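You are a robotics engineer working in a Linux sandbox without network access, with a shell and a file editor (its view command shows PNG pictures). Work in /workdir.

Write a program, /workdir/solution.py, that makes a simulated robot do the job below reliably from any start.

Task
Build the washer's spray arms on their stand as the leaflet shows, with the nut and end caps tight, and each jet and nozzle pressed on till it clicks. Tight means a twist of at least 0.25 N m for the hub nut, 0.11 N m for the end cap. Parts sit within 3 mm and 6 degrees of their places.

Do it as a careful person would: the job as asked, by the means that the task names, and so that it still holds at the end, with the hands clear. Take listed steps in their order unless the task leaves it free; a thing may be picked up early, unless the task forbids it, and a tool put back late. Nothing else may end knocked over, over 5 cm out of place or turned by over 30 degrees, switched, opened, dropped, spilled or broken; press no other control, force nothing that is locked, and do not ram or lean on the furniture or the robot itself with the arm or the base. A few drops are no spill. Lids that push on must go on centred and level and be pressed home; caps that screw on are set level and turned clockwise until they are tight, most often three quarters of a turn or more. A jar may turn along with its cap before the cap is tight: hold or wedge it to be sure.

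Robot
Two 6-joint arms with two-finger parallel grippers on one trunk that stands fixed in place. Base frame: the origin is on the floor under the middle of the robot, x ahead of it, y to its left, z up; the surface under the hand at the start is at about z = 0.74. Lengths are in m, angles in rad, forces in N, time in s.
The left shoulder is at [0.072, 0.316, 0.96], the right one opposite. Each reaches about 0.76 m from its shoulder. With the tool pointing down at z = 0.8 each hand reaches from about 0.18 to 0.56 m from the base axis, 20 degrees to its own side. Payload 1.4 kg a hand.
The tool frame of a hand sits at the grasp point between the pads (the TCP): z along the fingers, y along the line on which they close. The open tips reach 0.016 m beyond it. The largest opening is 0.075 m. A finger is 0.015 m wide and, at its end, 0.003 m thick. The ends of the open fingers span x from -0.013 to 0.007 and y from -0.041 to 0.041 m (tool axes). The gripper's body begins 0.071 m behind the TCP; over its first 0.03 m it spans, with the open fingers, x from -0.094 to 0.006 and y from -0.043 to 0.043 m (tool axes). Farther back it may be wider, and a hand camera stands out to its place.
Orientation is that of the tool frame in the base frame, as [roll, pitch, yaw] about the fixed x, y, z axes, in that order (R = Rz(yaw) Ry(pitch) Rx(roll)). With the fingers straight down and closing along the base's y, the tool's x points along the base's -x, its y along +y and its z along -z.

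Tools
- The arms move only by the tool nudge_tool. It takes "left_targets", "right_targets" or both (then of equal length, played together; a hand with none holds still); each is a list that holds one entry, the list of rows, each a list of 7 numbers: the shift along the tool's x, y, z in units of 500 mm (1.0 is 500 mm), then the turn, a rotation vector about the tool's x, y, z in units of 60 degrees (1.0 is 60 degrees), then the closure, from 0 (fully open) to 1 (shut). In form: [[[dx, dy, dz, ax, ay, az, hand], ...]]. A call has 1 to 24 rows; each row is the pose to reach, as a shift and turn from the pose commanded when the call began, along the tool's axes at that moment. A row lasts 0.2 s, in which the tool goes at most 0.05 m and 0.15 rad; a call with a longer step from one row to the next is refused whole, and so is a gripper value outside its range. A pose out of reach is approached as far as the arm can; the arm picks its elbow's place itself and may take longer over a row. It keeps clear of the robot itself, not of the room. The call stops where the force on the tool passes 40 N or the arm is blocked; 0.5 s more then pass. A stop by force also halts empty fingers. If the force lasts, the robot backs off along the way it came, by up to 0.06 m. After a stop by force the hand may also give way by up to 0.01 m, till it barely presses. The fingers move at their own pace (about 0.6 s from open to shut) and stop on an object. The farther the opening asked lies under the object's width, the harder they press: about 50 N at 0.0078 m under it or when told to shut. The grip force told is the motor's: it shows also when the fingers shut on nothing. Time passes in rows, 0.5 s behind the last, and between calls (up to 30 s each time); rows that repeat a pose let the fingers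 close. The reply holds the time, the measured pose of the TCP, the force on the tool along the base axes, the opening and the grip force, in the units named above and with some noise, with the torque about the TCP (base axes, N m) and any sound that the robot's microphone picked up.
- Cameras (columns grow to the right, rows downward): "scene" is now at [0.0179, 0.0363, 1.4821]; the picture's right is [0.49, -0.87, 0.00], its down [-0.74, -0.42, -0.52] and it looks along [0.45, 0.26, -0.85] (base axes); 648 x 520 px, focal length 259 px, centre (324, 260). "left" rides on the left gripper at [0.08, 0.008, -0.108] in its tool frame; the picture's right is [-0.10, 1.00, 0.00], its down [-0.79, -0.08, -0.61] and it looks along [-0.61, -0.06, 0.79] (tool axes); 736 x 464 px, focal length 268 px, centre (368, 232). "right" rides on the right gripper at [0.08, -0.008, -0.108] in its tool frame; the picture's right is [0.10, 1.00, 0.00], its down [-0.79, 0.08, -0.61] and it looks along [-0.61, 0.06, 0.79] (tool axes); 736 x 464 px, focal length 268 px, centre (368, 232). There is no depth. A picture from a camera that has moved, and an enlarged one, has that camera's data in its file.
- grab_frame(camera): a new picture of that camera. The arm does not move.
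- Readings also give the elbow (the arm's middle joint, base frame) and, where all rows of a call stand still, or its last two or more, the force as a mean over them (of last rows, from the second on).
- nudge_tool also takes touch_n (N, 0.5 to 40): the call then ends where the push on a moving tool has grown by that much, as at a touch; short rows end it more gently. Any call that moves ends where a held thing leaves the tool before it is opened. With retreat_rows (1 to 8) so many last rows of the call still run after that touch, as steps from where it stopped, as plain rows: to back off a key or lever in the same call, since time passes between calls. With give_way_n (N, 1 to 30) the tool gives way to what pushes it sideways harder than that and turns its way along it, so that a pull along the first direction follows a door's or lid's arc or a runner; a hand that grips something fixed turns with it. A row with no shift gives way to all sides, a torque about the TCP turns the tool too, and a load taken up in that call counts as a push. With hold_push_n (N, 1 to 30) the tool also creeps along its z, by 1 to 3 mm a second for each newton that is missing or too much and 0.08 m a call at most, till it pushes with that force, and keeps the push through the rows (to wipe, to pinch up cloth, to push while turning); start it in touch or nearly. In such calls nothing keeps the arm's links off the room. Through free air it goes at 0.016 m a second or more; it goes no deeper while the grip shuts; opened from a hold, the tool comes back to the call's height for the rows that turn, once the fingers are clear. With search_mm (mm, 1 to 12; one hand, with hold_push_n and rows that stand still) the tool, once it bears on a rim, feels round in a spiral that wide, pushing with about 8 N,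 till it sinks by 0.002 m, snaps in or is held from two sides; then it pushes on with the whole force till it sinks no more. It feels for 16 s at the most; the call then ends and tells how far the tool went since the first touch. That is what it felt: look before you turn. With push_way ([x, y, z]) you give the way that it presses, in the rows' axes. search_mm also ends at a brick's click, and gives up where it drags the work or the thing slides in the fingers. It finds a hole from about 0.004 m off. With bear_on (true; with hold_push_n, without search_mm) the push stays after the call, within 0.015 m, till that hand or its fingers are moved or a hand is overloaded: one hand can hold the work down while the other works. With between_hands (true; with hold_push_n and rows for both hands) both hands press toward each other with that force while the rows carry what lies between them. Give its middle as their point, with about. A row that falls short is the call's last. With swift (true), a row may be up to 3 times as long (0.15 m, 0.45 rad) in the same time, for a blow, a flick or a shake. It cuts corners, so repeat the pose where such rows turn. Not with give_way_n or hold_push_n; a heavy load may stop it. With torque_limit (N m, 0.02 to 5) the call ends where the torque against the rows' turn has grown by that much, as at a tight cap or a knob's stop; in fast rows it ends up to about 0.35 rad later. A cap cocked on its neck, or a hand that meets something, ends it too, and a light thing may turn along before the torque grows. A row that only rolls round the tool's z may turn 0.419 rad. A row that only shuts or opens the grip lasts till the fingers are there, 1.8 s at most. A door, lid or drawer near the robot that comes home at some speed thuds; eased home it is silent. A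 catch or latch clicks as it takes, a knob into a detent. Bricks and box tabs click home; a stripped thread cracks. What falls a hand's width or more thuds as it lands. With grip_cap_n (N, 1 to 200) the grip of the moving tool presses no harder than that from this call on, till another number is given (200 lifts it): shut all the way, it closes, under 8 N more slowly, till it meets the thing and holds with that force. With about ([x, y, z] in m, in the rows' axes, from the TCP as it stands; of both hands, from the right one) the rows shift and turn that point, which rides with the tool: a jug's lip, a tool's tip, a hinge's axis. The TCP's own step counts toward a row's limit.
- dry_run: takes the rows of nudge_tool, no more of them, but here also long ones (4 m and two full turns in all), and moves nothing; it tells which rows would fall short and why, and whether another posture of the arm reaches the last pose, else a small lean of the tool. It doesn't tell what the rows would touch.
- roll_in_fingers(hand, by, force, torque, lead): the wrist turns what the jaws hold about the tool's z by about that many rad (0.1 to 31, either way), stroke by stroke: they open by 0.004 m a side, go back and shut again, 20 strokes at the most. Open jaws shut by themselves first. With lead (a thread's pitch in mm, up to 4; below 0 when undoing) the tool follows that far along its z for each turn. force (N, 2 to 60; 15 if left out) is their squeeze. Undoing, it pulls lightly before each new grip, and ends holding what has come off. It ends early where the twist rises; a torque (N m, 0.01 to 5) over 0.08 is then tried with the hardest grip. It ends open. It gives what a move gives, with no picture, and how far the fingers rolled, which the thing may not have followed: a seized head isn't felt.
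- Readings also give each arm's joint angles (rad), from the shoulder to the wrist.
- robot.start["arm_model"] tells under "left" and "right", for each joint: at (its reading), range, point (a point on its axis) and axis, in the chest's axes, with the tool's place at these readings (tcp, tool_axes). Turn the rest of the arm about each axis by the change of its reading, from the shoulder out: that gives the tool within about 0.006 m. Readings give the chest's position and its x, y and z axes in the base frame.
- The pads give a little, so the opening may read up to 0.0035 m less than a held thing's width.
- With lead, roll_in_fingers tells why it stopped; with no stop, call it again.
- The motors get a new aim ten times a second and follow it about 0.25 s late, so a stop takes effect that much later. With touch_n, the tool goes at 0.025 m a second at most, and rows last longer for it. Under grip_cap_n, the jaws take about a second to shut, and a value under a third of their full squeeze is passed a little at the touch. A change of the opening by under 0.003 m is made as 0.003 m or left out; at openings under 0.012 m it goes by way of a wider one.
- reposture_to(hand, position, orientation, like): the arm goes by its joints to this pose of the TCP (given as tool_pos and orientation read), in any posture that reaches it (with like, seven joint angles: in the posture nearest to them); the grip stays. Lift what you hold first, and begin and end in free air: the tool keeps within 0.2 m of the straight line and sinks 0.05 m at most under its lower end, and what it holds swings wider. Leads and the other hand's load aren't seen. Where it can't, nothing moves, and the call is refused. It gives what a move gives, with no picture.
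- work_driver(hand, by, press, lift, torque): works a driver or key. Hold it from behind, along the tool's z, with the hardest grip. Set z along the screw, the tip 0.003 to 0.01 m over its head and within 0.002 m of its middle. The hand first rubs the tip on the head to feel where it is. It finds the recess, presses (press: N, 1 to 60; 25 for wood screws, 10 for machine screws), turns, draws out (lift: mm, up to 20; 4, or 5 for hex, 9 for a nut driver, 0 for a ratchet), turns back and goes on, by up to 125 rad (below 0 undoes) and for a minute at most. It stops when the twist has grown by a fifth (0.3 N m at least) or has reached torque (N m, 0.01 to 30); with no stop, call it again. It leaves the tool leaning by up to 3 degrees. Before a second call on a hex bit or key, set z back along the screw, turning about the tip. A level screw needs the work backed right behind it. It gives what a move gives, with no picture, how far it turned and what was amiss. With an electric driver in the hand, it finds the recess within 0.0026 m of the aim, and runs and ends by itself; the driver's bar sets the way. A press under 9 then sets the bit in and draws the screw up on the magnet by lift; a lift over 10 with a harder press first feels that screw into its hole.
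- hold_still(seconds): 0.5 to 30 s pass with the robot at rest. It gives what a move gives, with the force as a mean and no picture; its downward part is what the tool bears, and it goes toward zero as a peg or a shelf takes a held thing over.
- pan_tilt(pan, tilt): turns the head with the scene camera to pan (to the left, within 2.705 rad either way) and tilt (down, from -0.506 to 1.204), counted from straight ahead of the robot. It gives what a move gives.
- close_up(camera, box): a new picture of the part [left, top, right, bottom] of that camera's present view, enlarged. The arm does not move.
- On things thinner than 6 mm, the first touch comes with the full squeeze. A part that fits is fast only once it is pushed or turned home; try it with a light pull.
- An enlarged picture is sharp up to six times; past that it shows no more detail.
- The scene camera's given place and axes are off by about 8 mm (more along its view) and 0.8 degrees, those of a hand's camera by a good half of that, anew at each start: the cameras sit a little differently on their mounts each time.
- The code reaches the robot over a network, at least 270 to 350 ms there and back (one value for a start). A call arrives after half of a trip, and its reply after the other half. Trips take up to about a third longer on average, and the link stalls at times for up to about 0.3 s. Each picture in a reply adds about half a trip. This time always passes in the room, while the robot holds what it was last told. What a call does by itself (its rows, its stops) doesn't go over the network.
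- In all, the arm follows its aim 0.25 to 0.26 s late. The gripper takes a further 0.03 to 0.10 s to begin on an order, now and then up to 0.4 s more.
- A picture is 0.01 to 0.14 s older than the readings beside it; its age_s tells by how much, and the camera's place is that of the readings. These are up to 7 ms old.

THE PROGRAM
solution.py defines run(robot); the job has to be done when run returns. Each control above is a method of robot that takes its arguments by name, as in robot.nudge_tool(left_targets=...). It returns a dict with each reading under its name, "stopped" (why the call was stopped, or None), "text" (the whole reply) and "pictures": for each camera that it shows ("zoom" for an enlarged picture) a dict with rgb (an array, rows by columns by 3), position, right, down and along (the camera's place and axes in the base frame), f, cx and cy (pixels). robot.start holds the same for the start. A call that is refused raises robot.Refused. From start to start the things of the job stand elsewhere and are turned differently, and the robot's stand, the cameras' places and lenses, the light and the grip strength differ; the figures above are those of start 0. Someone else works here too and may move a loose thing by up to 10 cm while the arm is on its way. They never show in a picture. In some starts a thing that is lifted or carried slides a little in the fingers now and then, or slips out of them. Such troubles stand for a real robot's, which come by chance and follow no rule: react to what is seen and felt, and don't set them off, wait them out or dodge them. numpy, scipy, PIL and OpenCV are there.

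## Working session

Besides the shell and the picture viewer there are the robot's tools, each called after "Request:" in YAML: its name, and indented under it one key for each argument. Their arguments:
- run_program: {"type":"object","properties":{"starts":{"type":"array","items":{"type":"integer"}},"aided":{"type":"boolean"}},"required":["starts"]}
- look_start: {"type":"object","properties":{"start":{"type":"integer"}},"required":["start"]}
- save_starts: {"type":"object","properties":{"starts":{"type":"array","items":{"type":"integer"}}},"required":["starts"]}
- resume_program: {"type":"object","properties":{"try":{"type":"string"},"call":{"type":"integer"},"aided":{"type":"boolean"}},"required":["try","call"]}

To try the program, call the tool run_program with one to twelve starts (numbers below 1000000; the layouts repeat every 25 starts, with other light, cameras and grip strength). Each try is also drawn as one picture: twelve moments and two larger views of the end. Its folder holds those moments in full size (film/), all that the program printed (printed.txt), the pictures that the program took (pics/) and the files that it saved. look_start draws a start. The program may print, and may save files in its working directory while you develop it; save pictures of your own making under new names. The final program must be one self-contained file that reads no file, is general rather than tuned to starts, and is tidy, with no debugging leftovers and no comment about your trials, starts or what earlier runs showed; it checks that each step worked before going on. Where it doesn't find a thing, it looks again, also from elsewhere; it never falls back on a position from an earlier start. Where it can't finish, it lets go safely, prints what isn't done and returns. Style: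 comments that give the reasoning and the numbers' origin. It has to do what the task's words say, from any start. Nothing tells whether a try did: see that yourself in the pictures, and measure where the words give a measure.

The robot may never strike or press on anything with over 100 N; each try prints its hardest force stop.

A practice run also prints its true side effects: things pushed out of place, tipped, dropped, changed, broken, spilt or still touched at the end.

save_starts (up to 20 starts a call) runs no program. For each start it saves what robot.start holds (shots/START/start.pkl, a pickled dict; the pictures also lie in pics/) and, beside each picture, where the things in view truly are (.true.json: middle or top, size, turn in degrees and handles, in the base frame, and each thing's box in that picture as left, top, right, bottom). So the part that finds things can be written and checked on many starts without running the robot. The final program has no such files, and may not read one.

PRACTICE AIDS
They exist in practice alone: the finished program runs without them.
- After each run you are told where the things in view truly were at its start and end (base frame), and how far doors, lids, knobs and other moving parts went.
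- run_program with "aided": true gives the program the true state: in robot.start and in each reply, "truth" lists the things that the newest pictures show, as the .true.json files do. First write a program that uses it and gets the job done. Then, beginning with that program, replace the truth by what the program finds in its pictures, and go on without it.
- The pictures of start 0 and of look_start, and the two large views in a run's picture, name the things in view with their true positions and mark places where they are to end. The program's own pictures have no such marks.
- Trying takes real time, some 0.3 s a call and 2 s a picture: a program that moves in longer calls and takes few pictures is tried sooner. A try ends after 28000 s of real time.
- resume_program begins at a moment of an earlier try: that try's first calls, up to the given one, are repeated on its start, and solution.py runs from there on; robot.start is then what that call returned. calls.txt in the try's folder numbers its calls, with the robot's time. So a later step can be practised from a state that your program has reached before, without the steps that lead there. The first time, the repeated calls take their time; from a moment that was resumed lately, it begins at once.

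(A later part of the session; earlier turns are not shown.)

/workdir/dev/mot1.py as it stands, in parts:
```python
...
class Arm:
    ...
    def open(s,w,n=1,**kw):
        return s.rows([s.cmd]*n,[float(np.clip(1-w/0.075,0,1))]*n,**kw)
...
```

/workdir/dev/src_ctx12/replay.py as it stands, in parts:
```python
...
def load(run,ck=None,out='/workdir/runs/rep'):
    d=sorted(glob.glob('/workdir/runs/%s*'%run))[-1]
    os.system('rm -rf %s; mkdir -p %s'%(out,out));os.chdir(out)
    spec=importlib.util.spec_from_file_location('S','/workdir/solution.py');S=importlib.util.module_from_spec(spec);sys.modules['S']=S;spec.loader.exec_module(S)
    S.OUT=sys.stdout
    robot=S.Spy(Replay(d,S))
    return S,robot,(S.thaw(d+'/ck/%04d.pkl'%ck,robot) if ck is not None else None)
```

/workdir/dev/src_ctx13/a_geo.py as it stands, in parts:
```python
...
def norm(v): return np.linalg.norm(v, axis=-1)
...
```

```bash
cd /workdir/src; cat h_bench.py; ls /workdir/runs/041_start42/dbg | sed -n 20,80p
```

```text
from g_find import *
# ---------------------------------------------------------------- the bench as a whole

STUD_TOP = 0.123


class Seat:
    """Where a part belongs: at (x, z) on the stand or on an arm, going on over a tip at `entry`.
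    It stays `catch` too high until it is screwed or pressed."""

    def __init__(self, kind, on, x, z, entry, catch=0., yaw=0):
        self.kind, self.on, self.part = kind, on, None
        self.T, self.depth, self.catch = pose(rz(yaw * DEG), np.array([x, 0, z]) * MM), (entry - z) * MM, catch * MM
        self.turned = 0.        # how far its part has been screwed on
        # The part has to pass the stud's top on its way, and hovers so that the camera sees both.
        self.tall = STUD_TOP - z * MM if on is None else self.depth
        self.hover = self.tall + (0.018 if self.tall > self.depth + MM else 0.03)


def leaflet():
    """The seats in the leaflet's order."""
    column = [Seat(RING, None, 0, 40, 101), Seat(WASH_ARM, None, 0, 49, 101), Seat(SPACER, None, 0, 69, 101),
              Seat(RINSE_ARM, None, 0, 88, 101, yaw=90), Seat(WASHER, None, 0, 102, 123), Seat(NUT, None, 0, 105.5, 123, 10)]
    return (column + [Seat(CAP, column[1], x, 20, 30, 6) for x in NECK_X]
            + [Seat(JET, column[1], x, 20, 28, 5.3) for x in JET_X]
            + [Seat(NOZZLE, column[3], x, 14, 22, 5.3) for x in NOZZLE_X])


def level(T):
    return pose(rz(heading_of(T[:3, 0])), [*T[:2, 3], TABLE])


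class Bench:
    """What is known of the table: the stand, the boards and their frame, the parts and their seats."""

    def __init__(self, stand, frame, boards):
        self.stand, self.frame, self.boards = Part(STAND, stand), frame, boards
        self.parts, self.seats = [], leaflet()
        self.reserved, self.letdowns = [], []       # room to keep free; parts that were not where they seemed
        self.fixtures = [TRUNK, (LEAFLET, frame)]
        self.fixed = Relief(np.full(CELLS, TABLE, np.float32), self.fixtures + [NEAR_TRUNK]).heights

    def on_table(self, X, border):
        """The table reaches 0.66 m to each side of the boards' middle, and over 0.4 m along them."""
        return np.all(np.abs(apply(inv(self.frame), X)[..., :2]) < np.array([0.42, 0.66]) - border, -1)

    def loose(self, kind=None):
        return [p for p in self.parts if p.seat is None and p.grip is None and kind in (None, p.kind)]

    def missing(self):
        """The kinds of the parts whose place is not known."""
        kinds = [seat.kind for seat in self.seats]
        for part in self.parts:
            kinds.remove(part.kind)
        return kinds

    def let_down(self, kind, X):
        """How often a part of this kind was not to be had at X."""
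        return sum(k is kind and norm(X - at) < 0.015 for k, at in self.letdowns)

    def room_for(self, part):
        return all(norm(part.middle - other.middle) > 0.8 * min(part.kind.radius, other.kind.radius) for other in self.loose())

    def place_of(self, seat, stand=None):
        """A seat's pose in the base frame; for None, the stand's."""
        if seat is None:
            return self.stand.T if stand is None else stand
        return self.place_of(seat.on, stand) @ seat.T

    def note(self, seat, T):
        """Notes where a mounted arm was seen, which has some play on the post, or else the stand."""
        if seat is None:
            self.stand.T = level(T)
        else:
            self.stand.T = level(pose(self.stand.T[:3, :3], T[:3, 3]))
            seat.T = pose(rz(heading_of(T[:3, 0]) - heading_of(self.stand.T[:3, 0])), seat.T[:3, 3])

    def assembly(self, *but, around=None):
        """The stand and what is on it; `around` gives a seat and the pose in which its carrier was seen."""
        stand = self.stand.T if around is None else around[1] @ inv(self.place_of(around[0].on, np.eye(4)))
        mounted = [(s.kind.shape, self.place_of(s, stand)) for s in self.seats if s.part and s.part not in but]
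        return mounted + ([] if self.stand in but else [(STAND.shape, stand)])

    def edges(self):
        """The boards as they hide what lies behind them; a little low, to spare what lies on them."""
        return [(BOARD, shift(T, -1.5 * MM * UP)) for T in self.boards]

    def relief(self, *but, more=()):
        boards = [(BOARD + rests + pegs, T) for rests, pegs, T in zip(RESTS, PEGS, self.boards)]
        parts = [(p.kind.shape, p.T) for p in self.loose() if p not in but]
        return Relief(self.fixed, boards + self.assembly(*but) + parts + list(more))

    def ground(self, kind):
        """What a part of this kind may lie on. Only the arms and the washer have rests."""
        rested = kind is WASHER or not kind.round
        things = [(BOARD + rests * rested, T) for rests, T in zip(RESTS, self.boards)] + [(STAND.shape[:1], self.stand.T)]
        relief = Relief(np.full(CELLS, TABLE, np.float32), things)
        return lambda X: relief.height(X, None if kind.round else 1)


# ---------------------------------------------------------------- planning a part's way

MOVE = 3.       # each pick and put costs as much as this much awkwardness


def free_spots(bench, part, count, apart):
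    """Places on the bare table that leave the hand room. Two in three are easy to reach for one
    hand, the others for both."""
    relief = bench.relief(part, more=bench.reserved)
    x, y = (a.ravel() for a in np.meshgrid(np.arange(0.06, 0.62, 0.02), np.arange(-0.8, 0.9, 0.02)))
    X = np.c_[x, y, np.full(len(x), TABLE)]
    around = lambda r: relief.height(X[:, None] + circle(r / MM, 0, n=12), 3).max(1) - TABLE
    reach = np.array([norm((X - shoulder(side))[:, :2]) for side in SIDES.values()])
    cost = 20 * around(0.05) + 8 * around(0.1) + 2 * norm(X - part.middle)
    cost[(np.maximum(around(0), around(min(part.kind.radius, 0.03))) > MM) | ~bench.on_table(X, 0.1)] = np.inf
    spots = []
    while len(spots) < count and np.isfinite(cost.min()):
        needed = reach.max(0) if len(spots) % 3 == 2 else reach.min(0)
        spots.append(X[np.argmin(cost + ((needed - 0.36) / 0.1) ** 2)])
        cost[norm(X - spots[-1]) < apart] = np.inf
    return spots


def places_for(bench, part, turns):
    """Poses in which the part could be laid on the table, turned in one of these ways."""
    kind, relief = part.kind, bench.relief(part, more=bench.reserved)
    spots = free_spots(bench, part, *((6, 0.09) if kind.round else (45, 0.05)))
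    poses = [resting(kind, R, X, flat(TABLE)) for X in spots for R in turns]
    return [T for T in poses if relief.height(apply(T, kind.skin), 2).max() < TABLE + MM
            and bench.on_table(apply(T, kind.skin), 0.02).all()]


def lay_downs(bench, part):
    """Poses in which the part could be laid down on its way."""
    turns = [np.eye(3)]
    if not part.kind.round:
        turns = [rz(a) for a in np.arange(8) * np.pi / 8]
    elif part.T[2, 2] < 0.97:
        turns += [rx(np.pi)] + [rz(a) @ ry(np.pi / 2) for a in np.arange(8) * np.pi / 4]
    return places_for(bench, part, turns)


def mounting_stances(arm, bench, seat, relief, whim):
    """As `stances`, for a part on its seat. The hand camera has to see the seat past the part."""
    T = bench.place_of(seat)
    tip = T[:3, 3] + seat.depth * UP

    def extra(arm, P):
        # The seat may turn out to be 10 mm farther off than it seems now.
        high = shift(P, seat.hover * UP + 0.01 * unit((T[:3, 3] - shoulder(arm.side)) * [1, 1, 0]))
        eyes = apply(high, [arm.lens[:3, 3]])[:, 0]
        q = arm.roughly(high)
        # With the elbow nearly straight, the readings are at their worst.
        cost = 4. * ~in_sight(relief, eyes, tip) + (np.maximum(0, 55 * DEG - q[:, 2]) / (15 * DEG)) ** 2
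        return np.where(leeway(arm.side, q) > 0.08, cost + (whim(arm, P) if whim else 0), np.inf)

    cost, P, roomy = stances(arm, seat.kind, T, relief, extra)
    cost += ((TILTS - 5 * DEG) / (20 * DEG)) ** 2
    allowed = (TILTS > -16 * DEG) & (TILTS < 41 * DEG)
    return np.where(allowed, cost, np.inf), P, roomy


def next_move(arms, bench, part, seat, whim=None):
    """The first leg of the cheapest way of the part to its seat, or, without one, to any free
    spot. Gives the arm, its stance for the pick and the put, and the pose to lay the part down
    in (None for the seat itself), or None if there is no way. `whim` adds to the cost of each
    pose, to vary a second try."""
    kind, relief = part.kind, bench.relief(part)
    picks = [stances(arm, kind, part.T, relief, whim) for arm in arms]

    def best(picks, puts, slants):
        """A part may be let go slanting by a few steps of tilt; it falls on its face then."""
        options = []
        for arm, pick, put in zip(arms, picks, puts):
            for slant in slants:
                total = pick[0] + np.roll(put[0], -slant) + 0.3 * slant ** 2 + MOVE
                i = total.argmin()
                j = (i + slant) % len(TILTS)
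                options.append((total[i], arm, (pick[1][i], pick[2][i]), (put[1][j], put[2][j])))
        return min(options, key=first)

    mounts = seat and [mounting_stances(arm, bench, seat, relief, whim) for arm in arms]
    options = [best(picks, mounts, (0,)) + (None,)] if seat else []
    if (not options or options[0][0] > 2 * MOVE + 3) and any(np.isfinite(pick[0]).any() for pick in picks):
        poses = lay_downs(bench, part)
        stops = [[stances(arm, kind, T, relief) for arm in arms] for T in poses]
        slants = range(-3, 4) if kind.round else range(-2, 3)
        rest = np.array([best(stop, mounts, (0,))[0] if seat else MOVE * (1 - T[2, 2]) for stop, T in zip(stops, poses)])
        if seat and len(poses) and part.T[2, 2] < 0.97:
            table = np.array([[stance[0] for stance in stop] for stop in stops])
            eased = np.min([np.roll(table, -s, 2) + 0.3 * s ** 2 for s in slants], 0)
            legs = (table[:, None] + eased[None]).min((2, 3)) + MOVE
            for _ in range(3):
                rest = np.minimum(rest, (legs + rest).min(1))
        for stop, T, left in zip(stops, poses, rest):
            leg = best(picks, stop, slants)
            options.append((leg[0] + left,) + leg[1:] + (T,))
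    choice = min(options, key=first, default=(np.inf,))
    if not np.isfinite(choice[0]):
        return None
    say('   plan', kind.name, round(choice[0], 1), choice[1].hand, 'tilts', [round(angle_between(s[0][:3, 2], -UP) / DEG) for s in choice[2:4]], 'roomy', choice[2][1], choice[3][1], 'to', None if choice[4] is None else (choice[4][:3, 3], choice[4][:3, 2]))  #DBG
    return choice[1:]


def blocker(arms, bench, part):
    """A neighbour that keeps the hands from a part and can itself be taken, or None."""
    for other in sorted(bench.loose(), key=lambda other: norm(other.middle - part.middle)):
        if other is not part and norm(other.middle - part.middle) < 0.17 + other.kind.radius:
            relief = bench.relief(part, other)
            freed = any(np.isfinite(stances(arm, part.kind, part.T, relief)[0]).any() for arm in arms)
            if freed and next_move(arms, bench, other, None):
                return other


def shoulder_distance(X):
    return np.min([norm((X - shoulder(side))[..., :2]) for side in SIDES.values()], 0)


def handy(bench):
    """Whether a hand can point straight down at the nut and at each cap."""
    return all(shoulder_distance(bench.place_of(s)[:3, 3]) < 0.44 for s in bench.seats if s.kind in (NUT, CAP))


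def plan_stand(arms, bench):
    """The nut and the caps need a hand that points straight down, which it does only within
    0.44 m of its shoulder. Gives the arm, its grip on the post, and the stand's poses on the
    way to a place where all seats are that near."""
    start, plate = bench.stand.T, oblong(100, 70, 0, 15)
    plate = np.vstack([plate, (plate + np.roll(plate, 1, 0)) / 2])
    x, y, yaw = (a.ravel() for a in np.meshgrid(np.arange(0.24, 0.5, 0.01), np.arange(-0.2, 0.21, 0.02) + start[1, 3],
                                                np.arange(-40, 41, 5) * DEG))
    goals = pose(rz(yaw) @ start[:3, :3], np.c_[x, y, np.full(len(x), TABLE)])
    # The fingers can turn the stand only while it slides, by about 3 rad a metre.
    length = norm(goals[:, :3, 3] - start[:3, 3])
    cost = np.where(np.abs(yaw) < 3 * length, 2 * yaw ** 2 + 2 * length, np.inf)
    for seat in bench.seats[5:]:
        X = bench.place_of(seat, goals)[:, :3, 3]
        cost += ((shoulder_distance(X) - 0.3) / (0.14 if seat.kind in (NUT, CAP) else 0.2)) ** 6
        cost += (np.maximum(0, FRONT + 0.09 - X[:, 0]) / 0.03) ** 2
    ways = pose(rz(yaw[:, None] * SHARES) @ start[:3, :3],
                start[:3, 3] + (goals[:, None, :3, 3] - start[:3, 3]) * SHARES[:, None])
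    relief = bench.relief(*bench.loose(), bench.stand)
    cost[relief.height(apply(ways[:, 2:], plate), 2).max((1, 2)) > TABLE + MM] = np.inf
    for part in bench.loose():
        cost += (1. if part.kind.round else 4.) * in_the_way(part, ways)
    for way in ways[np.argsort(cost)[:min(200, np.isfinite(cost).sum())]]:
        options = []
        for arm, quarter, tilt in itertools.product(arms, range(4), np.arange(0, 50, 5) * DEG):
            grip = pose(rz(quarter * np.pi / 2)) @ grip_pose(STAND, tilt)
            options.append((effort(arm, way @ grip, relief, 0.018, 0.05).max() + tilt + quarter % 2, arm, grip))
        total, arm, grip = min(options, key=first)
        if total < 5:
            return arm, grip, way
    raise Trouble('found no place for the stand within reach')


SHARES = np.linspace(0, 1, 9)


def in_the_way(part, ways):
    """Whether a part lies in the plate's path, or where the arms will hang over it."""
    X = apply(part.T, part.kind.skin if not part.kind.round else [[0, 0, 0]])
    size = part.kind.width / 2 if part.kind.round else 0
    local = np.abs(apply(inv(ways), X))[..., :2] - size
    within = lambda local, a, b: np.all(local < (a, b), -1).any(-1)
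    return within(local, 0.125, 0.095).any(-1) | within(local[..., -1, :, :], 0.2, 0.06) | within(local[..., -1, :, :], 0.05, 0.165)
0151_034_seat_0.93.jpg
0151_036_seat_0.93.jpg
0152_038_grip_wash_arm_0.53.jpg
0156_040_seat_0.98.jpg
0156_042_seat_0.98.jpg
0164_044_seat_0.89.jpg
0164_046_seat_0.89.jpg
0164_048_mounted_wash_arm_0.61.jpg
0168_050_inspect_spacer_0.68.jpg
0171_052_hover_spacer_0.55.jpg
0178_054_grip_spacer_0.87.jpg
0180_056_grip_spacer_0.95.jpg
0186_058_inspect_spacer_0.98.jpg
0189_060_hover_spacer_0.92.jpg
0195_062_grip_spacer_0.95.jpg
0198_064_grip_spacer_0.91.jpg
0205_066_inspect_spacer_0.98.jpg
0210_068_hover_spacer_0.97.jpg
0218_070_grip_spacer_0.84.jpg
0221_072_seat_0.92.jpg
0221_074_seat_0.92.jpg
0222_076_grip_spacer_0.76.jpg
0226_078_seat_0.94.jpg
0226_080_seat_0.94.jpg
0234_082_seat_0.90.jpg
0234_084_seat_0.90.jpg
0234_086_mounted_spacer_0.92.jpg
0238_088_inspect_rinse_arm_0.44.jpg
0241_090_hover_rinse_arm_0.26.jpg
0250_092_bench.jpg
0253_093_inspect_rinse_arm_0.44.jpg
0256_095_hover_rinse_arm_0.30.jpg
0271_097_bench.jpg
0274_098_inspect_rinse_arm_0.40.jpg
0277_100_hover_rinse_arm_0.35.jpg
0284_102_grip_rinse_arm_0.25.jpg
0286_104_grip_rinse_arm_0.27.jpg
0293_106_inspect_rinse_arm_0.65.jpg
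0299_108_hover_rinse_arm_0.06.jpg
0308_110_bench.jpg
0311_111_inspect_rinse_arm_0.17.jpg
0313_113_inspect_rinse_arm_0.21.jpg
0322_115_bench.jpg
0326_116_seat_0.81.jpg
0326_118_seat_0.81.jpg
0326_120_mounted_rinse_arm_0.27.jpg
0330_122_bench.jpg
0334_123_bench.jpg
0336_124_bench.jpg
0340_125_bench.jpg
0342_126_bench.jpg
0344_127_bench.jpg
0348_128_bench.jpg
0350_129_bench.jpg
0352_130_bench.jpg
0354_131_bench.jpg
0356_132_inspect_rinse_arm_0.25.jpg
0358_134_inspect_rinse_arm_0.20.jpg
0367_136_bench.jpg
0371_137_seat_0.86.jpg
0371_139_seat_0.86.jpg
```

```bash
cd /workdir/src; cat m.py; grep -n "truth" /workdir/runs/041_start42/out.txt | grep -o "^[0-9]*\|('rinse arm', [^)]*)" | paste - - | head -20; python m.py 041_start42 0238_088,0241_090,0256_095,0277_100,0284_102,0293_106,0299_108,0311_111,0313_113 3 0.7
```

```text
import sys,glob,os
from dbg import mont
# m.py run pattern[,pattern] cols scale
d=sys.argv[1];d='rep' if d=='rep' else d;d=sorted(glob.glob('/workdir/runs/%s*'%d))[-1] if d!='last' else sorted(glob.glob('/workdir/runs/[0-9]*'))[-1]
fs=sorted(set(sum([glob.glob(d+'/dbg/*'+p+'*') for p in sys.argv[2].split(',')],[])))
if len(sys.argv)>5: fs=eval('fs[%s]'%sys.argv[5])
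print([os.path.basename(f) for f in fs]);mont(fs,cols=int(sys.argv[3]),scale=float(sys.argv[4]))
338	('rinse arm', [0.535, -0.087, 0.762], 5)
429	('rinse arm', [0.531, -0.073, 0.762], 5)
531	('rinse arm', [0.162, -0.095, 0.751], 0)
622	('rinse arm', [0.162, -0.095, 0.751], 0)
766	893
1031	
['0238_088_inspect_rinse_arm_0.44.jpg', '0241_090_hover_rinse_arm_0.26.jpg', '0256_095_hover_rinse_arm_0.30.jpg', '0277_100_hover_rinse_arm_0.35.jpg', '0284_102_grip_rinse_arm_0.25.jpg', '0293_106_inspect_rinse_arm_0.65.jpg', '0299_108_hover_rinse_arm_0.06.jpg', '0311_111_inspect_rinse_arm_0.17.jpg', '0313_113_inspect_rinse_arm_0.21.jpg']
```

View /workdir/pics/a.png

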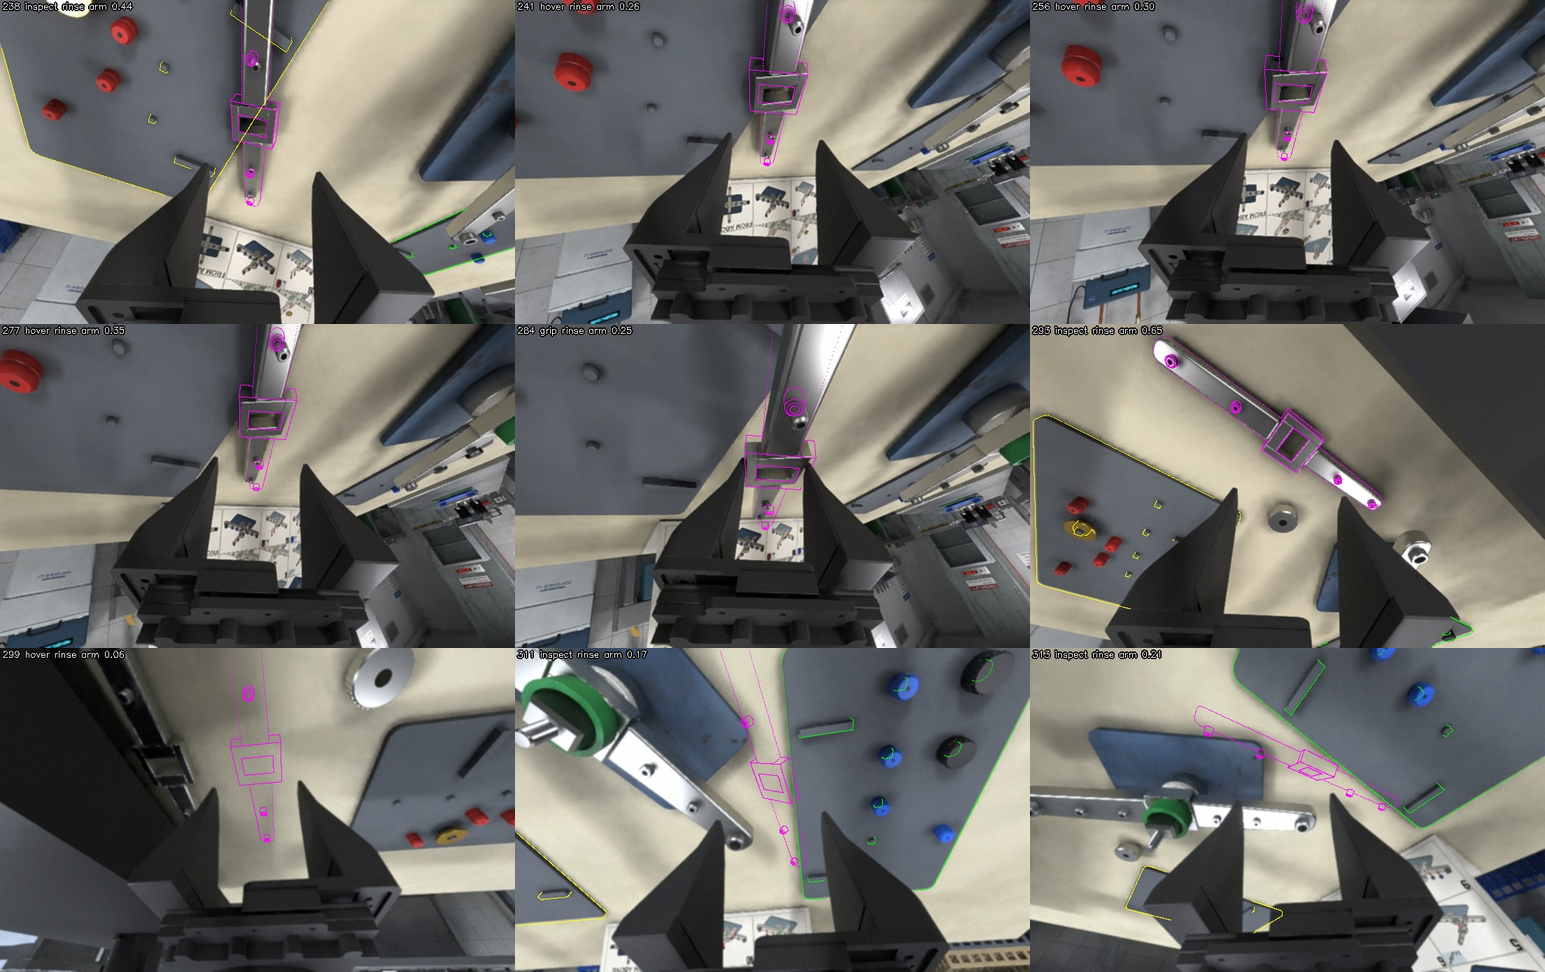

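```bash
cd /workdir/src; cat t67.py; cat > t72.py <<'E'
import sys,pickle,numpy as np
# history of a thing's true place
run,name=sys.argv[1],sys.argv[2]
log=pickle.load(open('/workdir/runs/%s/log.pkl'%run,'rb'))
print(type(log),len(log)); 
e=log[5]; print(type(e), e.keys() if hasattr(e,'keys') else [type(x) for x in e])
E
python t72.py 041_start42 'rinse arm'; cat harness.py
```

```text
from t38 import *
L=pickle.load(open('/workdir/runs/%s/log.pkl'%sys.argv[1],'rb'));a,b=map(int,sys.argv[2:4]);h=sys.argv[4]
for n,name,kw,r in L:
    if a<=n<=b:
        t=kw.get(h+'_targets')
        print(n,name,r.get('time_s'),'rows',t and len(t[0]),'cl',t and round(t[0][-1][-1],2),np.round(r.get(h+'_tool_pos',0),4),np.round(np.array(r.get(h+'_orientation',0))/DEG,1),r.get(h+'_grip_width'),r.get(h+'_force'),r.get('stopped'),[l for l in r['text'].split('\n') if 'heard' in l],[(t['centre'],t['tilt']) for t in r.get('truth') or [] if sys.argv[5] in t['name']] if name in('grab_frame','close_up') else '')
<class 'list'> 440
<class 'tuple'> [<class 'int'>, <class 'str'>, <class 'dict'>, <class 'dict'>]
import pickle,time,os,traceback
from PIL import Image
np.set_printoptions(precision=4,suppress=True,linewidth=200,legacy='1.25')
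OUT=open('out.txt','w');LOG=[];TRAILS=[];VIEWS=[];STATE={'n':0,'pics':0,'t':0}
def say(*a): print(*a,file=OUT,flush=True)
def mmdeg(x): return (np.asarray(x)*([1e3]*3+[57.3]*3)[:len(x)]).round(1)
def show(view,items,name,X=None,half=None,count=500):
    if X is not None: view=view.patch(X,half,half/200)
    im=np.clip(view.image,0,255).astype(np.uint8).copy()
    for k,(shape,T) in enumerate(items):
        for u in visible_edges(shape,T,view,count)[1]: im[int(round(u[1])),int(round(u[0]))]=[(255,0,255),(0,255,0),(255,255,0)][k%3]
    t='%d %s'%(STATE['n'],name);cv2.putText(im,t,(3,13),0,.42,(0,0,0),3);cv2.putText(im,t,(3,13),0,.42,(255,255,255),1)
    os.makedirs('dbg',exist_ok=True);STATE['pics']+=1
    Image.fromarray(im).save('dbg/%04d_%03d_%s.jpg'%(STATE['n'],STATE['pics'],name.replace(' ','_')),quality=92)
class Spy:
    def __init__(s,robot): s.robot=robot;s.start=robot.start;s.Refused=robot.Refused;s.truth=robot.start.get('truth')
    def __getattr__(s,name):
        def f(**kw):
            STATE['n']+=1
            try: r=getattr(s.robot,name)(**kw)
            except s.Refused as e: say('   [%d %s REFUSED]'%(STATE['n'],name),e);raise
            STATE['t']=r.get('time_s',STATE['t'])
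            if r.get('truth'): s.truth=r['truth']
            x=[l for l in r['text'].split('\n') if l and not l.startswith(('stops so far','left_','right_','chest','head','time_s','left joints','right joints'))]
            if x and name not in('grab_frame','close_up'): say('   [%d %s %.0fs]'%(STATE['n'],name,STATE['t']),{k:v for k,v in kw.items() if 'targets' not in k and k not in('like','position','orientation')},x)
            LOG.append((STATE['n'],name,kw,{k:v for k,v in r.items() if k!='pictures'}))
            return r
        return f
    def __reduce__(s): return (dict,())
def checkpoint(job,name):
    say('=== checkpoint',name,'call',STATE['n'],'t',round(STATE['t']))
    if name=='setback':
        STATE['setbacks']=STATE.get('setbacks',0)+1
        if job.robot.truth: say('   truth',[(t['name'],t['centre'],t['tilt']) for t in job.robot.truth][:6])
        if STATE['setbacks']>12: raise RuntimeError('dev limit')
    os.makedirs('ck',exist_ok=True);import gzip;f=gzip.open('ck/%04d.pkl'%STATE['n'],'wb',1);pickle.dump((STATE['n'],freeze(job,{})),f);f.close()
def dump(): pickle.dump(LOG,open('log.pkl','wb'));pickle.dump(TRAILS,open('trails.pkl','wb'))
def freeze(o,memo):
    n=type(o).__name__
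    if isinstance(o,Spy): return('@robot',)
    if n=='Kind': return('@kind',o.name)
    if n in CLASSES:
        if id(o) in memo: return('@ref',memo[id(o)])
        memo[id(o)]=k=len(memo);return('@obj',n,k,{a:freeze(v,memo) for a,v in o.__dict__.items()})
    if type(o) in(list,tuple): return type(o)(freeze(v,memo) for v in o)
    if type(o) is dict: return{a:freeze(v,memo) for a,v in o.items()}
    return o
def unfreeze(o,robot,memo):
    if type(o) is tuple and o and isinstance(o[0],str) and o[0][:1]=='@':
        if o[0]=='@robot': return robot
        if o[0]=='@kind': return [k for k in globals().values() if type(k).__name__=='Kind' and k.name==o[1]][0]
        if o[0]=='@ref': return memo[o[1]]
        x=memo[o[2]]=object.__new__(globals()[o[1]]);x.__dict__.update({'stops':[]} if o[1]=='Arm' else {});x.__dict__.update({a:unfreeze(v,robot,memo) for a,v in o[3].items()});return x
    if type(o) in(list,tuple): return type(o)(unfreeze(v,robot,memo) for v in o)
    if type(o) is dict: return{a:unfreeze(v,robot,memo) for a,v in o.items()}
    return o
CLASSES=('Solid','Rim','Job','Arm','Part','Seat','Bench','Head')
def thaw(path,robot):
    import gzip
    n,x=pickle.load(gzip.open(path));STATE['n']=n;return unfreeze(x,robot,{})
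def keep(view,name,**what):
    os.makedirs('views',exist_ok=True);STATE['pics']+=1
    pickle.dump(dict(image=cv2.imencode('.png',np.clip(view.image+.5,0,255).astype(np.uint8))[1],f=view.f,centre=view.centre,T=view.T,**freeze(what,{})),open('views/%04d_%s.pkl'%(STATE['n'],name.replace(' ','_')),'wb'))

def show_bench(plan,bench):
    show(plan,[(p.kind.shape,p.T) for p in bench.loose()]+[(BOARD,T) for T in bench.boards]+bench.assembly(),'bench',count=300)
```

```bash
cd /workdir/src; cat k_survey.py
```

```text
from j_mount import *
# ---------------------------------------------------------------- finding things in plan views

STARK = 10      # grey levels a pixel; the boards and the plate stand out far more than shadows do


def blur(image, sigma):
    return cv2.GaussianBlur(image, (0, 0), sigma)


def peaks(score, plan, z, apart, count):
    """The places of the highest local maxima of a score over a plan, and their scores."""
    v, u = np.nonzero((score >= cv2.dilate(score, np.ones((2 * int(apart) + 1,) * 2))) & (score > 0))
    k = np.argsort(-score[v, u])[:count]
    return list(zip(plan.on_level(np.c_[u[k], v[k]], z), score[v, u][k]))


def mosaic(views, X, half, grain):
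    """One plan from pictures that were taken from one place, each laid over those before it."""
    plan = views[0].patch(X, half, grain, -UP)
    for view in views[1:]:
        tile = view.patch(X, half, grain, -UP)
        k = tile.valid > 0
        if k.any():
            # The exposure differs from picture to picture.
            plan.image[k] = tile.image[k] * np.median((plan.image[k][::50] + 1) / (tile.image[k][::50] + 1), 0)
    return plan


def find_stand(view):
    """The stand is the blue patch within reach that has the plate's outline."""
    grain = 4 * MM
    plan = view.patch(np.array([0.3, 0, TABLE]), 0.55, grain, -UP)
    blue = np.log(plan.image + 20) @ np.float32(BLUE) * plan.valid
    search, tries = Search(plan, BLUE, STARK), []
    for X, score in peaks(blur(blue, 0.035 / grain) - blur(blue, 0.09 / grain), plan, TABLE + 0.014, 0.08 / grain, 3):
        for yaw in np.arange(0, 180, 4) * DEG:
            rating, T = search.best(STAND.shape[:1], pose(rz(yaw), [*X[:2], TABLE]), 0.05)
            tries.append((rating * score ** 2, rating, T))
    _, rating, T = max(tries, key=first, default=(0, 0, None))
    say('   rating', rating)  #DBG
    if rating < 0.25:
        raise Trouble('the stand is not in sight')
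    return T


def find_boards(view, stand):
    """The frame of the two boards, which lie 0.61 m apart with the stand between them."""
    search = Search(view.patch(stand[:3, 3], 0.65, 4 * MM, -UP), DARK, STARK)
    both = [block(0, y, 175, 110, 8) for y in (305, -305)]
    rating, T = max((search.best(both, pose(rz(heading_of(stand[:3, 3]) + yaw), stand[:3, 3]), 0.16, 200)
                     for yaw in np.arange(-70, 71, 2) * DEG), key=first)
    say('   rating', rating)  #DBG
    if rating < 0.25:
        raise Trouble('the boards are not in sight')
    return T


def fit_flat(plan, shape, T, tint, spread):
    """The pose of a thing that lies flat near T and its weight matrix, or None. A camera that is not yet
    levelled sees it off in height and lean as well, by `spread` times 15 mm and 1 degree."""
    search, away = Search(plan.patch(T[:3, 3], 0.27, 3 * MM, -UP), tint, STARK), unit(T[:3, 3] - plan.eye)
    T = max((search.best(shape[:1], moved(T, np.r_[away * d * spread, UP * yaw]), 0.045, 200)
             for yaw in np.arange(-8, 9, 2) * DEG for d in np.arange(-5, 6) * 0.012), key=first)[1]
    prior = stiffness(np.eye(3), [0.02, 0.02, 0.015 * spread], [spread * DEG, spread * DEG, 0.1])
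    rough = refine([plan], shape[:1], T, T, prior, np.array([10, 8, 6, 4, 3]) * MM, tint)[0]
    T, share, H = refine([plan], shape, rough, T, prior, np.array([3, 2, 2]) * MM, None if shape[1:] else tint, 500)
    say('   flat', round(share, 2), mmdeg(diff(T, level(T)))[2:5], mmdeg(np.sqrt(np.diag(np.linalg.inv(H)))))  #DBG
    return (T, H) if share > 0.65 else None


def levelling(camera, fits):
    """The camera's error, as the least motion of it that lays these things flat on the table."""
    x = np.zeros(6)
    for _ in range(4):
        H, pull = stiffness(camera[:3, :3], [0.006, 0.006, 0.015], DEG), np.zeros(6)
        for T, weight in fits:
            J = np.eye(6)[2:5] + np.outer([1, 0, 0], np.r_[0, 0, 0, np.cross((T - camera)[:3, 3], UP)])
            W = np.linalg.inv(np.linalg.inv(weight)[2:5, 2:5] + np.diag([1.5 * MM, 0.3 * DEG, 0.3 * DEG]) ** 2)
            miss = diff(level(T), T)[2:5]
            W /= 1 + (miss - J @ x) @ W @ (miss - J @ x) / 4 * x.any()
            H, pull = H + J.T @ W @ J, pull + J.T @ W @ miss
        x = np.linalg.solve(H, pull)
    return moved(camera, x) @ inv(camera)


def covered(view, things, margin):
    """The pixels that these things take up, widened by so many pixels."""
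    mask = np.zeros_like(view.valid)
    for shape, T in things:
        for piece in shape:
            X = apply(inv(view.T) @ T, piece.points)
            uv = X[:, :2] / np.maximum(X[:, 2:], 0.05) * view.f + view.centre
            cv2.fillConvexPoly(mask, cv2.convexHull(np.rint(uv).astype(np.int32)), 1)
    return cv2.dilate(mask, np.ones((2 * int(margin) + 1,) * 2)) > 0


def standing_out(plan, grain, slabs):
    """How the colours differ from the ground's, which is the median of the 70 mm around once
    the slabs on the table have been evened out."""
    colours = np.log(plan.image + 20)
    for slab in slabs:
        inside = covered(plan, [slab], 0) & (plan.valid > 0)
        outside = covered(plan, [slab], 0.03 / grain) & (plan.valid > 0) & ~inside
        if inside.any() and outside.any():
            colours[inside] += np.median(colours[outside], 0) - np.median(colours[inside], 0)
    return colours - cv2.medianBlur(np.uint8(colours * 36 + 0.5), 2 * int(0.035 / grain) + 1) / np.float32(36)


def find_arm(plan, bench, kind):
    """The best place for a spray arm in the plan: its rating and pose."""
    tries = []
    for X in apply(bench.frame, [[x, y, 0.012] for x in (-0.2, 0.15) for y in (-0.4, 0, 0.4)]):
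        tile = plan.patch(X, 0.42, 2.5 * MM, -UP)
        tile.valid[covered(tile, tile.hiders, 1)] = 0
        search = Search(tile, None, 2.5)
        # What is hidden is now blank in the picture; the shape has to slide over it whole.
        tile.hiders, tile.valid[:] = [], 1
        tries += [search.best(kind.shape, pose(rz(yaw), X), 0.24, 200) for yaw in np.arange(0, 180, 2.5) * DEG]
    places = []
    for _, T in sorted(tries, key=first, reverse=True):
        if len(places) < 4 and bench.on_table(T[:3, 3], 0) and all(norm((T - P)[:3, 3]) > 0.03 for P in places):
            places.append(T)
    return max((locate(plan, kind, middle(kind, T), bench.ground(kind), 0.02, attitudes(kind, T[:3, :3])) for T in places),
               key=first, default=(0, bench.frame))


def find_parts(plan, bench, lenience=0.):
    """Adds to the bench as many of the missing parts as the plan shows. The most distinct kinds
    go first, and what is found is left out of the later searches."""
    wanted, grain = bench.missing(), 2 * MM
    standing = bench.assembly(bench.stand) + [(STAND.shape[1:], bench.stand.T)]
    plan = plan.behind(bench.fixtures + standing + [(part.kind.shape, part.T) for part in bench.loose()])
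    coarse = plan.patch(plan.on_level(plan.size // 2, TABLE + 0.015), plan.size[0] / 2 * MM, grain, -UP)
    colours = standing_out(coarse, grain, [(BOARD, T) for T in bench.boards] + [(STAND.shape[:1], bench.stand.T)])
    pixels = np.moveaxis(np.indices(coarse.size), 0, -1).swapaxes(0, 1)
    colours[(coarse.valid == 0) | ~bench.on_table(coarse.on_level(pixels, TABLE), 0.02)] = 0
    for kind, hue in ((WASH_ARM, None), (RINSE_ARM, None), (JET, BLUE), (NOZZLE, RED), (SPACER, GREEN),
                      (WASHER, None), (RING, None), (CAP, DARK), (NUT, None)):
        count, fits = wanted.count(kind), []
        if count and not kind.round:
            fits = [find_arm(plan, bench, kind)]
        elif count:
            colours[covered(coarse, plan.hiders, 2)] = 0
            score = blur(norm(colours) if hue is None else colours @ np.float32(hue), 0.55 * kind.radius / grain)
            ground = bench.ground(kind)
            for X, strength in peaks(score, coarse, TABLE + 0.015, kind.radius / grain, count + (6 if hue is None else 2)):
                rating, T = locate(plan, kind, X, ground, 0.5 * kind.radius + 0.006, attitudes(kind, None))
                fits.append((rating - 0.15 + min(strength, 0.5 if hue is None else 0.35) / 2, T))
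                say('      cand', kind.name, round(rating, 2), round(strength, 2), X)  #DBG
        fits = [(rating - 0.12 * bench.let_down(kind, middle(kind, T)), T) for rating, T in fits]
        for rating, T in sorted(fits, key=first, reverse=True):
            part = Part(kind, squared(kind, T, bench.ground(kind)))
            # From its side, a cap has the size and the darkness of the hole in an arm's hub.
            doubtful = kind is CAP and abs(T[2, 2]) < 0.7 and not all(k.round for k in bench.missing())
            if count and not doubtful and bench.room_for(part) and rating > kind.convincing + kind.lookalike - lenience:
                count -= 1
                bench.parts.append(part)
                plan.hiders.append((kind.shape, T))
                say('   found', kind.name, round(rating, 2), part.middle, round(angle_between(T[:3, 2], UP) / DEG))  #DBG


# ---------------------------------------------------------------- looking over the table

def silhouette(arm):
    """Hulls round the arm's links, wide enough for an arm that is not yet calibrated."""
    T, joints, axes = forward(arm.side, arm.q + arm.twist(arm.q, 0))
    kink = joints[2] + 0.06 * unit(np.cross(joints[3] - joints[2], axes[2]))
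    ball = np.vstack([circle(np.sqrt(1 - z * z), z, n=8) for z in (-0.9, 0, 0.9)]) / MM
    chain = [(joints[1], 0.065), (joints[2], 0.05), (kink, 0.045), (joints[3], 0.045), (T[:3, 3], 0.07)]
    return [Solid(np.vstack([a + r * ball, b + s * ball])) for (a, r), (b, s) in zip(chain, chain[1:])], arm.base


class Head:
    """The scene camera, with what is known of the error in its mount."""

    def __init__(self, robot, arms):
        self.robot, self.arms, self.error, self.whole = robot, arms, np.eye(4), None

    def view(self, X=None):
        """The whole picture, or enlarged round the points X; the arms are left out."""
        box = None
        if X is not None:
            uv = View.of(self.whole, camera_pose(self.whole) @ self.error).project(X)
            size = np.ptp(uv, axis=0) * [np.shape(self.whole['rgb'])[0] / np.shape(self.whole['rgb'])[1], 1]
            box = zoom_box(self.whole, (uv.min(0) + uv.max(0)) / 2, size.max())
        picture = snapshot(self.robot, 'scene', box)
        if X is None:
            self.whole = picture
        view = View.of(picture, camera_pose(picture) @ self.error)
        view.valid[covered(view, [silhouette(arm) for arm in self.arms], 0)] = 0
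        return view

    def tiles(self, frame):
        """The table in six close-ups, which are twice as sharp as the whole picture."""
        return [self.view(apply(frame, oblong(180, 240, 0) + [x, y, 0])) for x in (-0.205, 0.095) for y in (-0.42, 0, 0.42)]


def first_look(head):
    """Finds the stand and the boards, levels the camera by them, and finds the parts."""
    for pan in (None, 0., 0.8, -0.8):
        if pan is not None:
            head.robot.pan_tilt(pan=pan, tilt=1.)
        whole = head.view()
        try:
            stand = find_stand(whole)
            frame = find_boards(whole, stand)
            break
        except Trouble as trouble:
            print(trouble)
    else:
        raise Trouble('found the stand and the boards nowhere')
    views = [whole] + head.tiles(frame)
    plan = mosaic(views, frame[:3, 3], 0.7, MM)
    fits = [fit_flat(plan, STAND.shape, stand, BLUE, 1) or (stand, None)]
    fits += [fit_flat(plan, BOARD, T, DARK, 1) or (T, None) for T in (frame @ pose(p=[0, y, 0]) for y in BOARD_Y)]
    correction = levelling(whole.T, [fit for fit in fits if fit[1] is not None])
    head.error = head.error @ inv(whole.T) @ correction @ whole.T
    for view in views:
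        view.T = correction @ view.T
    stand, *boards = (level(correction @ T) for T, _ in fits)
    bench = Bench(stand, level(correction @ frame), boards)
    plan = mosaic(views, bench.frame[:3, 3] + 0.015 * UP, 0.7, MM)
    find_parts(plan, bench)
    show_bench(plan, bench)  #DBG
    return bench


def see_stand_from_afar(head, bench, views):
    """Finds the stand anew, wherever it may have been pushed. Gives how far that is."""
    before = bench.stand.T
    plan = mosaic(views, before[:3, 3], 0.4, MM)
    for look in (lambda: before, lambda: find_stand(views[0])):
        bench.stand.T = look()
        # The plate looks the same both ways round, but what is on it may not.
        bench.stand.T = bench.stand.T @ pose(rz(np.pi * (bench.stand.T[:3, 0] @ before[:3, 0] < 0)))
        fit = fit_flat(plan.behind(bench.assembly(bench.stand)), STAND.shape, bench.stand.T, BLUE, 0.15)
        bench.stand.T = level(fit[0]) if fit else before
        if fit:
            return norm((bench.stand.T - before)[:3, 3])
    return 0.


def survey(head, bench, lenience):
    """Finds all that lies loose anew."""
    for arm in head.arms:
        park(arm, bench)
    views = [head.view()] + head.tiles(bench.frame)
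    see_stand_from_afar(head, bench, views)
    plan = mosaic(views, bench.frame[:3, 3] + 0.015 * UP, 0.7, MM)
    hidden = [part for part in bench.loose() if not part.perched and not bench.let_down(part.kind, part.middle)
              and not plan.shows(plan.project(apply(part.T, part.kind.skin))).all()]
    bench.parts = [part for part in bench.parts if part.seat or part.perched]
    # Doubtful finds come last, lest a part be taken for a missing one that looks much like it.
    for allowed in sorted({0, lenience}):
        find_parts(plan, bench, allowed)
    # What the parked arms hide is taken to lie where it did, till a hand camera tells otherwise.
    for part in hidden:
        if part.kind in bench.missing() and bench.room_for(part):
            bench.parts.append(part)
    show_bench(plan, bench)  #DBG


def search(arms, bench):
    """Goes over the table with the hand cameras, for parts that the head cannot see. Each look is
    aimed at what has not been seen yet, from the boards outward."""
    relief = bench.relief()
    spots = apply(bench.frame, [[x, y, 0.015] for x in np.arange(-0.36, 0.3, 0.03) for y in np.arange(-0.6, 0.61, 0.03)])
    spots = spots[relief.height(spots, 2) < TABLE + 0.015]
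    spots = spots[np.argsort(np.min([norm(spots - T[:3, 3]) for T in bench.boards], 0))]
    while bench.missing() and len(spots):
        X = spots[norm(spots - spots[0]) < 0.1].mean(0)
        arm = min(arms, key=lambda arm: norm(X - shoulder(arm.side)))
        spots = spots[norm(spots - spots[0]) > 0.02]
        if go_to_any(arm, viewpoints(arm, X, relief, 0.3), bench):
            view = arm.look()
            view.valid[covered(view, view.hiders, 4)] = 0
            plan = view.behind([]).patch(X, 0.25, MM, -UP)
            for i, T in enumerate(bench.boards):
                fit = norm(T[:3, 3] - X) < 0.1 and fit_flat(plan, BOARD, T, DARK, 0.2)
                bench.boards[i] = level(fit[0]) if fit else T
            find_parts(plan, bench, -0.06)      # from so near, a real part rates higher
            whole = plan.shows(plan.project(spots[:, None] + circle(25, 0, n=6))).all(1)
            spots = spots[~(whole & in_sight(relief, plan.eye, spots))]
            say('   search', X, arm.hand, len(spots)); show_bench(plan, bench)  #DBG
```

```bash
cd /workdir/src; cat > t72.py <<'E'
import sys,pickle,numpy as np
# history of a thing's true place
run,name=sys.argv[1],sys.argv[2]
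log=pickle.load(open('/workdir/runs/%s/log.pkl'%run,'rb'))
last=None
for n,nm,kw,r in log:
    for t in r.get('truth') or []:
        if name==t['name']:
            k=(tuple(t['centre']),t['tilt'],t.get('turn',t.get('yaw')))
            if last is None or np.linalg.norm(np.subtract(k[0],last[0]))>0.0025 or abs(k[1]-last[1])>2: print(n,nm,round(r.get('time_s',0)),k);last=k
E
for s in 42 30 43; do echo == $s; python t72.py 041_start$s 'rinse arm'; done; python - <<'E'
import pickle
log=pickle.load(open('/workdir/runs/041_start42/log.pkl','rb'))
for n,nm,kw,r in log:
    if r.get('truth'): print(r['truth'][:3]);break
E
```

```text
== 42
1 reposture_to 1 ((0.535, -0.087, 0.762), 5, 26.0)
260 nudge_tool 562 ((0.532, -0.075, 0.764), 13, 30.0)
261 nudge_tool 564 ((0.531, -0.073, 0.762), 5, 30.0)
283 nudge_tool 608 ((0.527, -0.073, 0.795), 8, 30.0)
285 nudge_tool 615 ((0.257, -0.091, 0.787), 11, 86.0)
287 nudge_tool 618 ((0.254, -0.093, 0.754), 8, 86.0)
288 nudge_tool 620 ((0.254, -0.093, 0.753), 5, 87.0)
289 nudge_tool 622 ((0.254, -0.092, 0.751), 1, 89.0)
298 nudge_tool 645 ((0.162, -0.095, 0.751), 0, 87.0)
== 30
1 reposture_to 1 ((0.538, -0.085, 0.763), 42, 179.0)
224 nudge_tool 489 ((0.537, -0.091, 0.767), 41, 179.0)
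225 nudge_tool 491 ((0.537, -0.082, 0.761), 32, -180.0)
246 nudge_tool 540 ((0.539, -0.083, 0.763), 29, 180.0)
247 nudge_tool 542 ((0.539, -0.083, 0.761), 34, 180.0)
250 nudge_tool 548 ((0.536, -0.081, 0.793), 34, -180.0)
252 nudge_tool 554 ((0.36, 0.126, 0.894), 1, 116.0)
256 nudge_tool 558 ((0.361, 0.123, 0.86), 1, 116.0)
257 nudge_tool 560 ((0.367, 0.119, 0.866), 1, 116.0)
260 nudge_tool 563 ((0.366, 0.12, 0.859), 0, 116.0)
261 nudge_tool 566 ((0.363, 0.122, 0.844), 3, 116.0)
262 nudge_tool 567 ((0.363, 0.121, 0.839), 1, 116.0)
== 43
1 reposture_to 1 ((0.545, -0.17, 0.768), 0, 0.0)
217 nudge_tool 472 ((0.542, -0.172, 0.805), 0, 0.0)
219 nudge_tool 476 ((0.296, -0.225, 0.794), 1, 66.0)
221 nudge_tool 479 ((0.296, -0.229, 0.761), 0, 66.0)
222 nudge_tool 481 ((0.29, -0.231, 0.753), 2, 66.0)
233 nudge_tool 505 ((0.297, -0.246, 0.751), 0, 66.0)
292 nudge_tool 628 ((0.283, -0.241, 0.751), 0, 70.0)
321 nudge_tool 690 ((0.283, -0.237, 0.78), 2, 70.0)
323 nudge_tool 696 ((0.384, 0.089, 0.893), 1, 137.0)
327 nudge_tool 700 ((0.386, 0.089, 0.86), 1, 136.0)
328 nudge_tool 702 ((0.388, 0.087, 0.863), 0, 137.0)
331 nudge_tool 706 ((0.386, 0.088, 0.849), 2, 137.0)
332 nudge_tool 707 ((0.387, 0.087, 0.843), 2, 137.0)
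333 nudge_tool 709 ((0.387, 0.087, 0.839), 0, 136.0)
[{'name': 'arm stand', 'centre': [0.542, 0.146, 0.802], 'size': [0.2, 0.14, 0.123], 'yaw': -158.0, 'tilt': 0, 'foot_top_z': [0.74, 0.863]}, {'name': 'bearing ring', 'centre': [0.523, 0.532, 0.751], 'size': [0.052, 0.052, 0.009], 'yaw': -99.0, 'tilt': 14, 'foot_top_z': [0.739, 0.762]}, {'name': 'wash arm', 'centre': [0.545, 0.34, 0.772], 'size': [0.34, 0.048, 0.03], 'yaw': 0.0, 'tilt': 0, 'foot_top_z': [0.757, 0.787]}]
```

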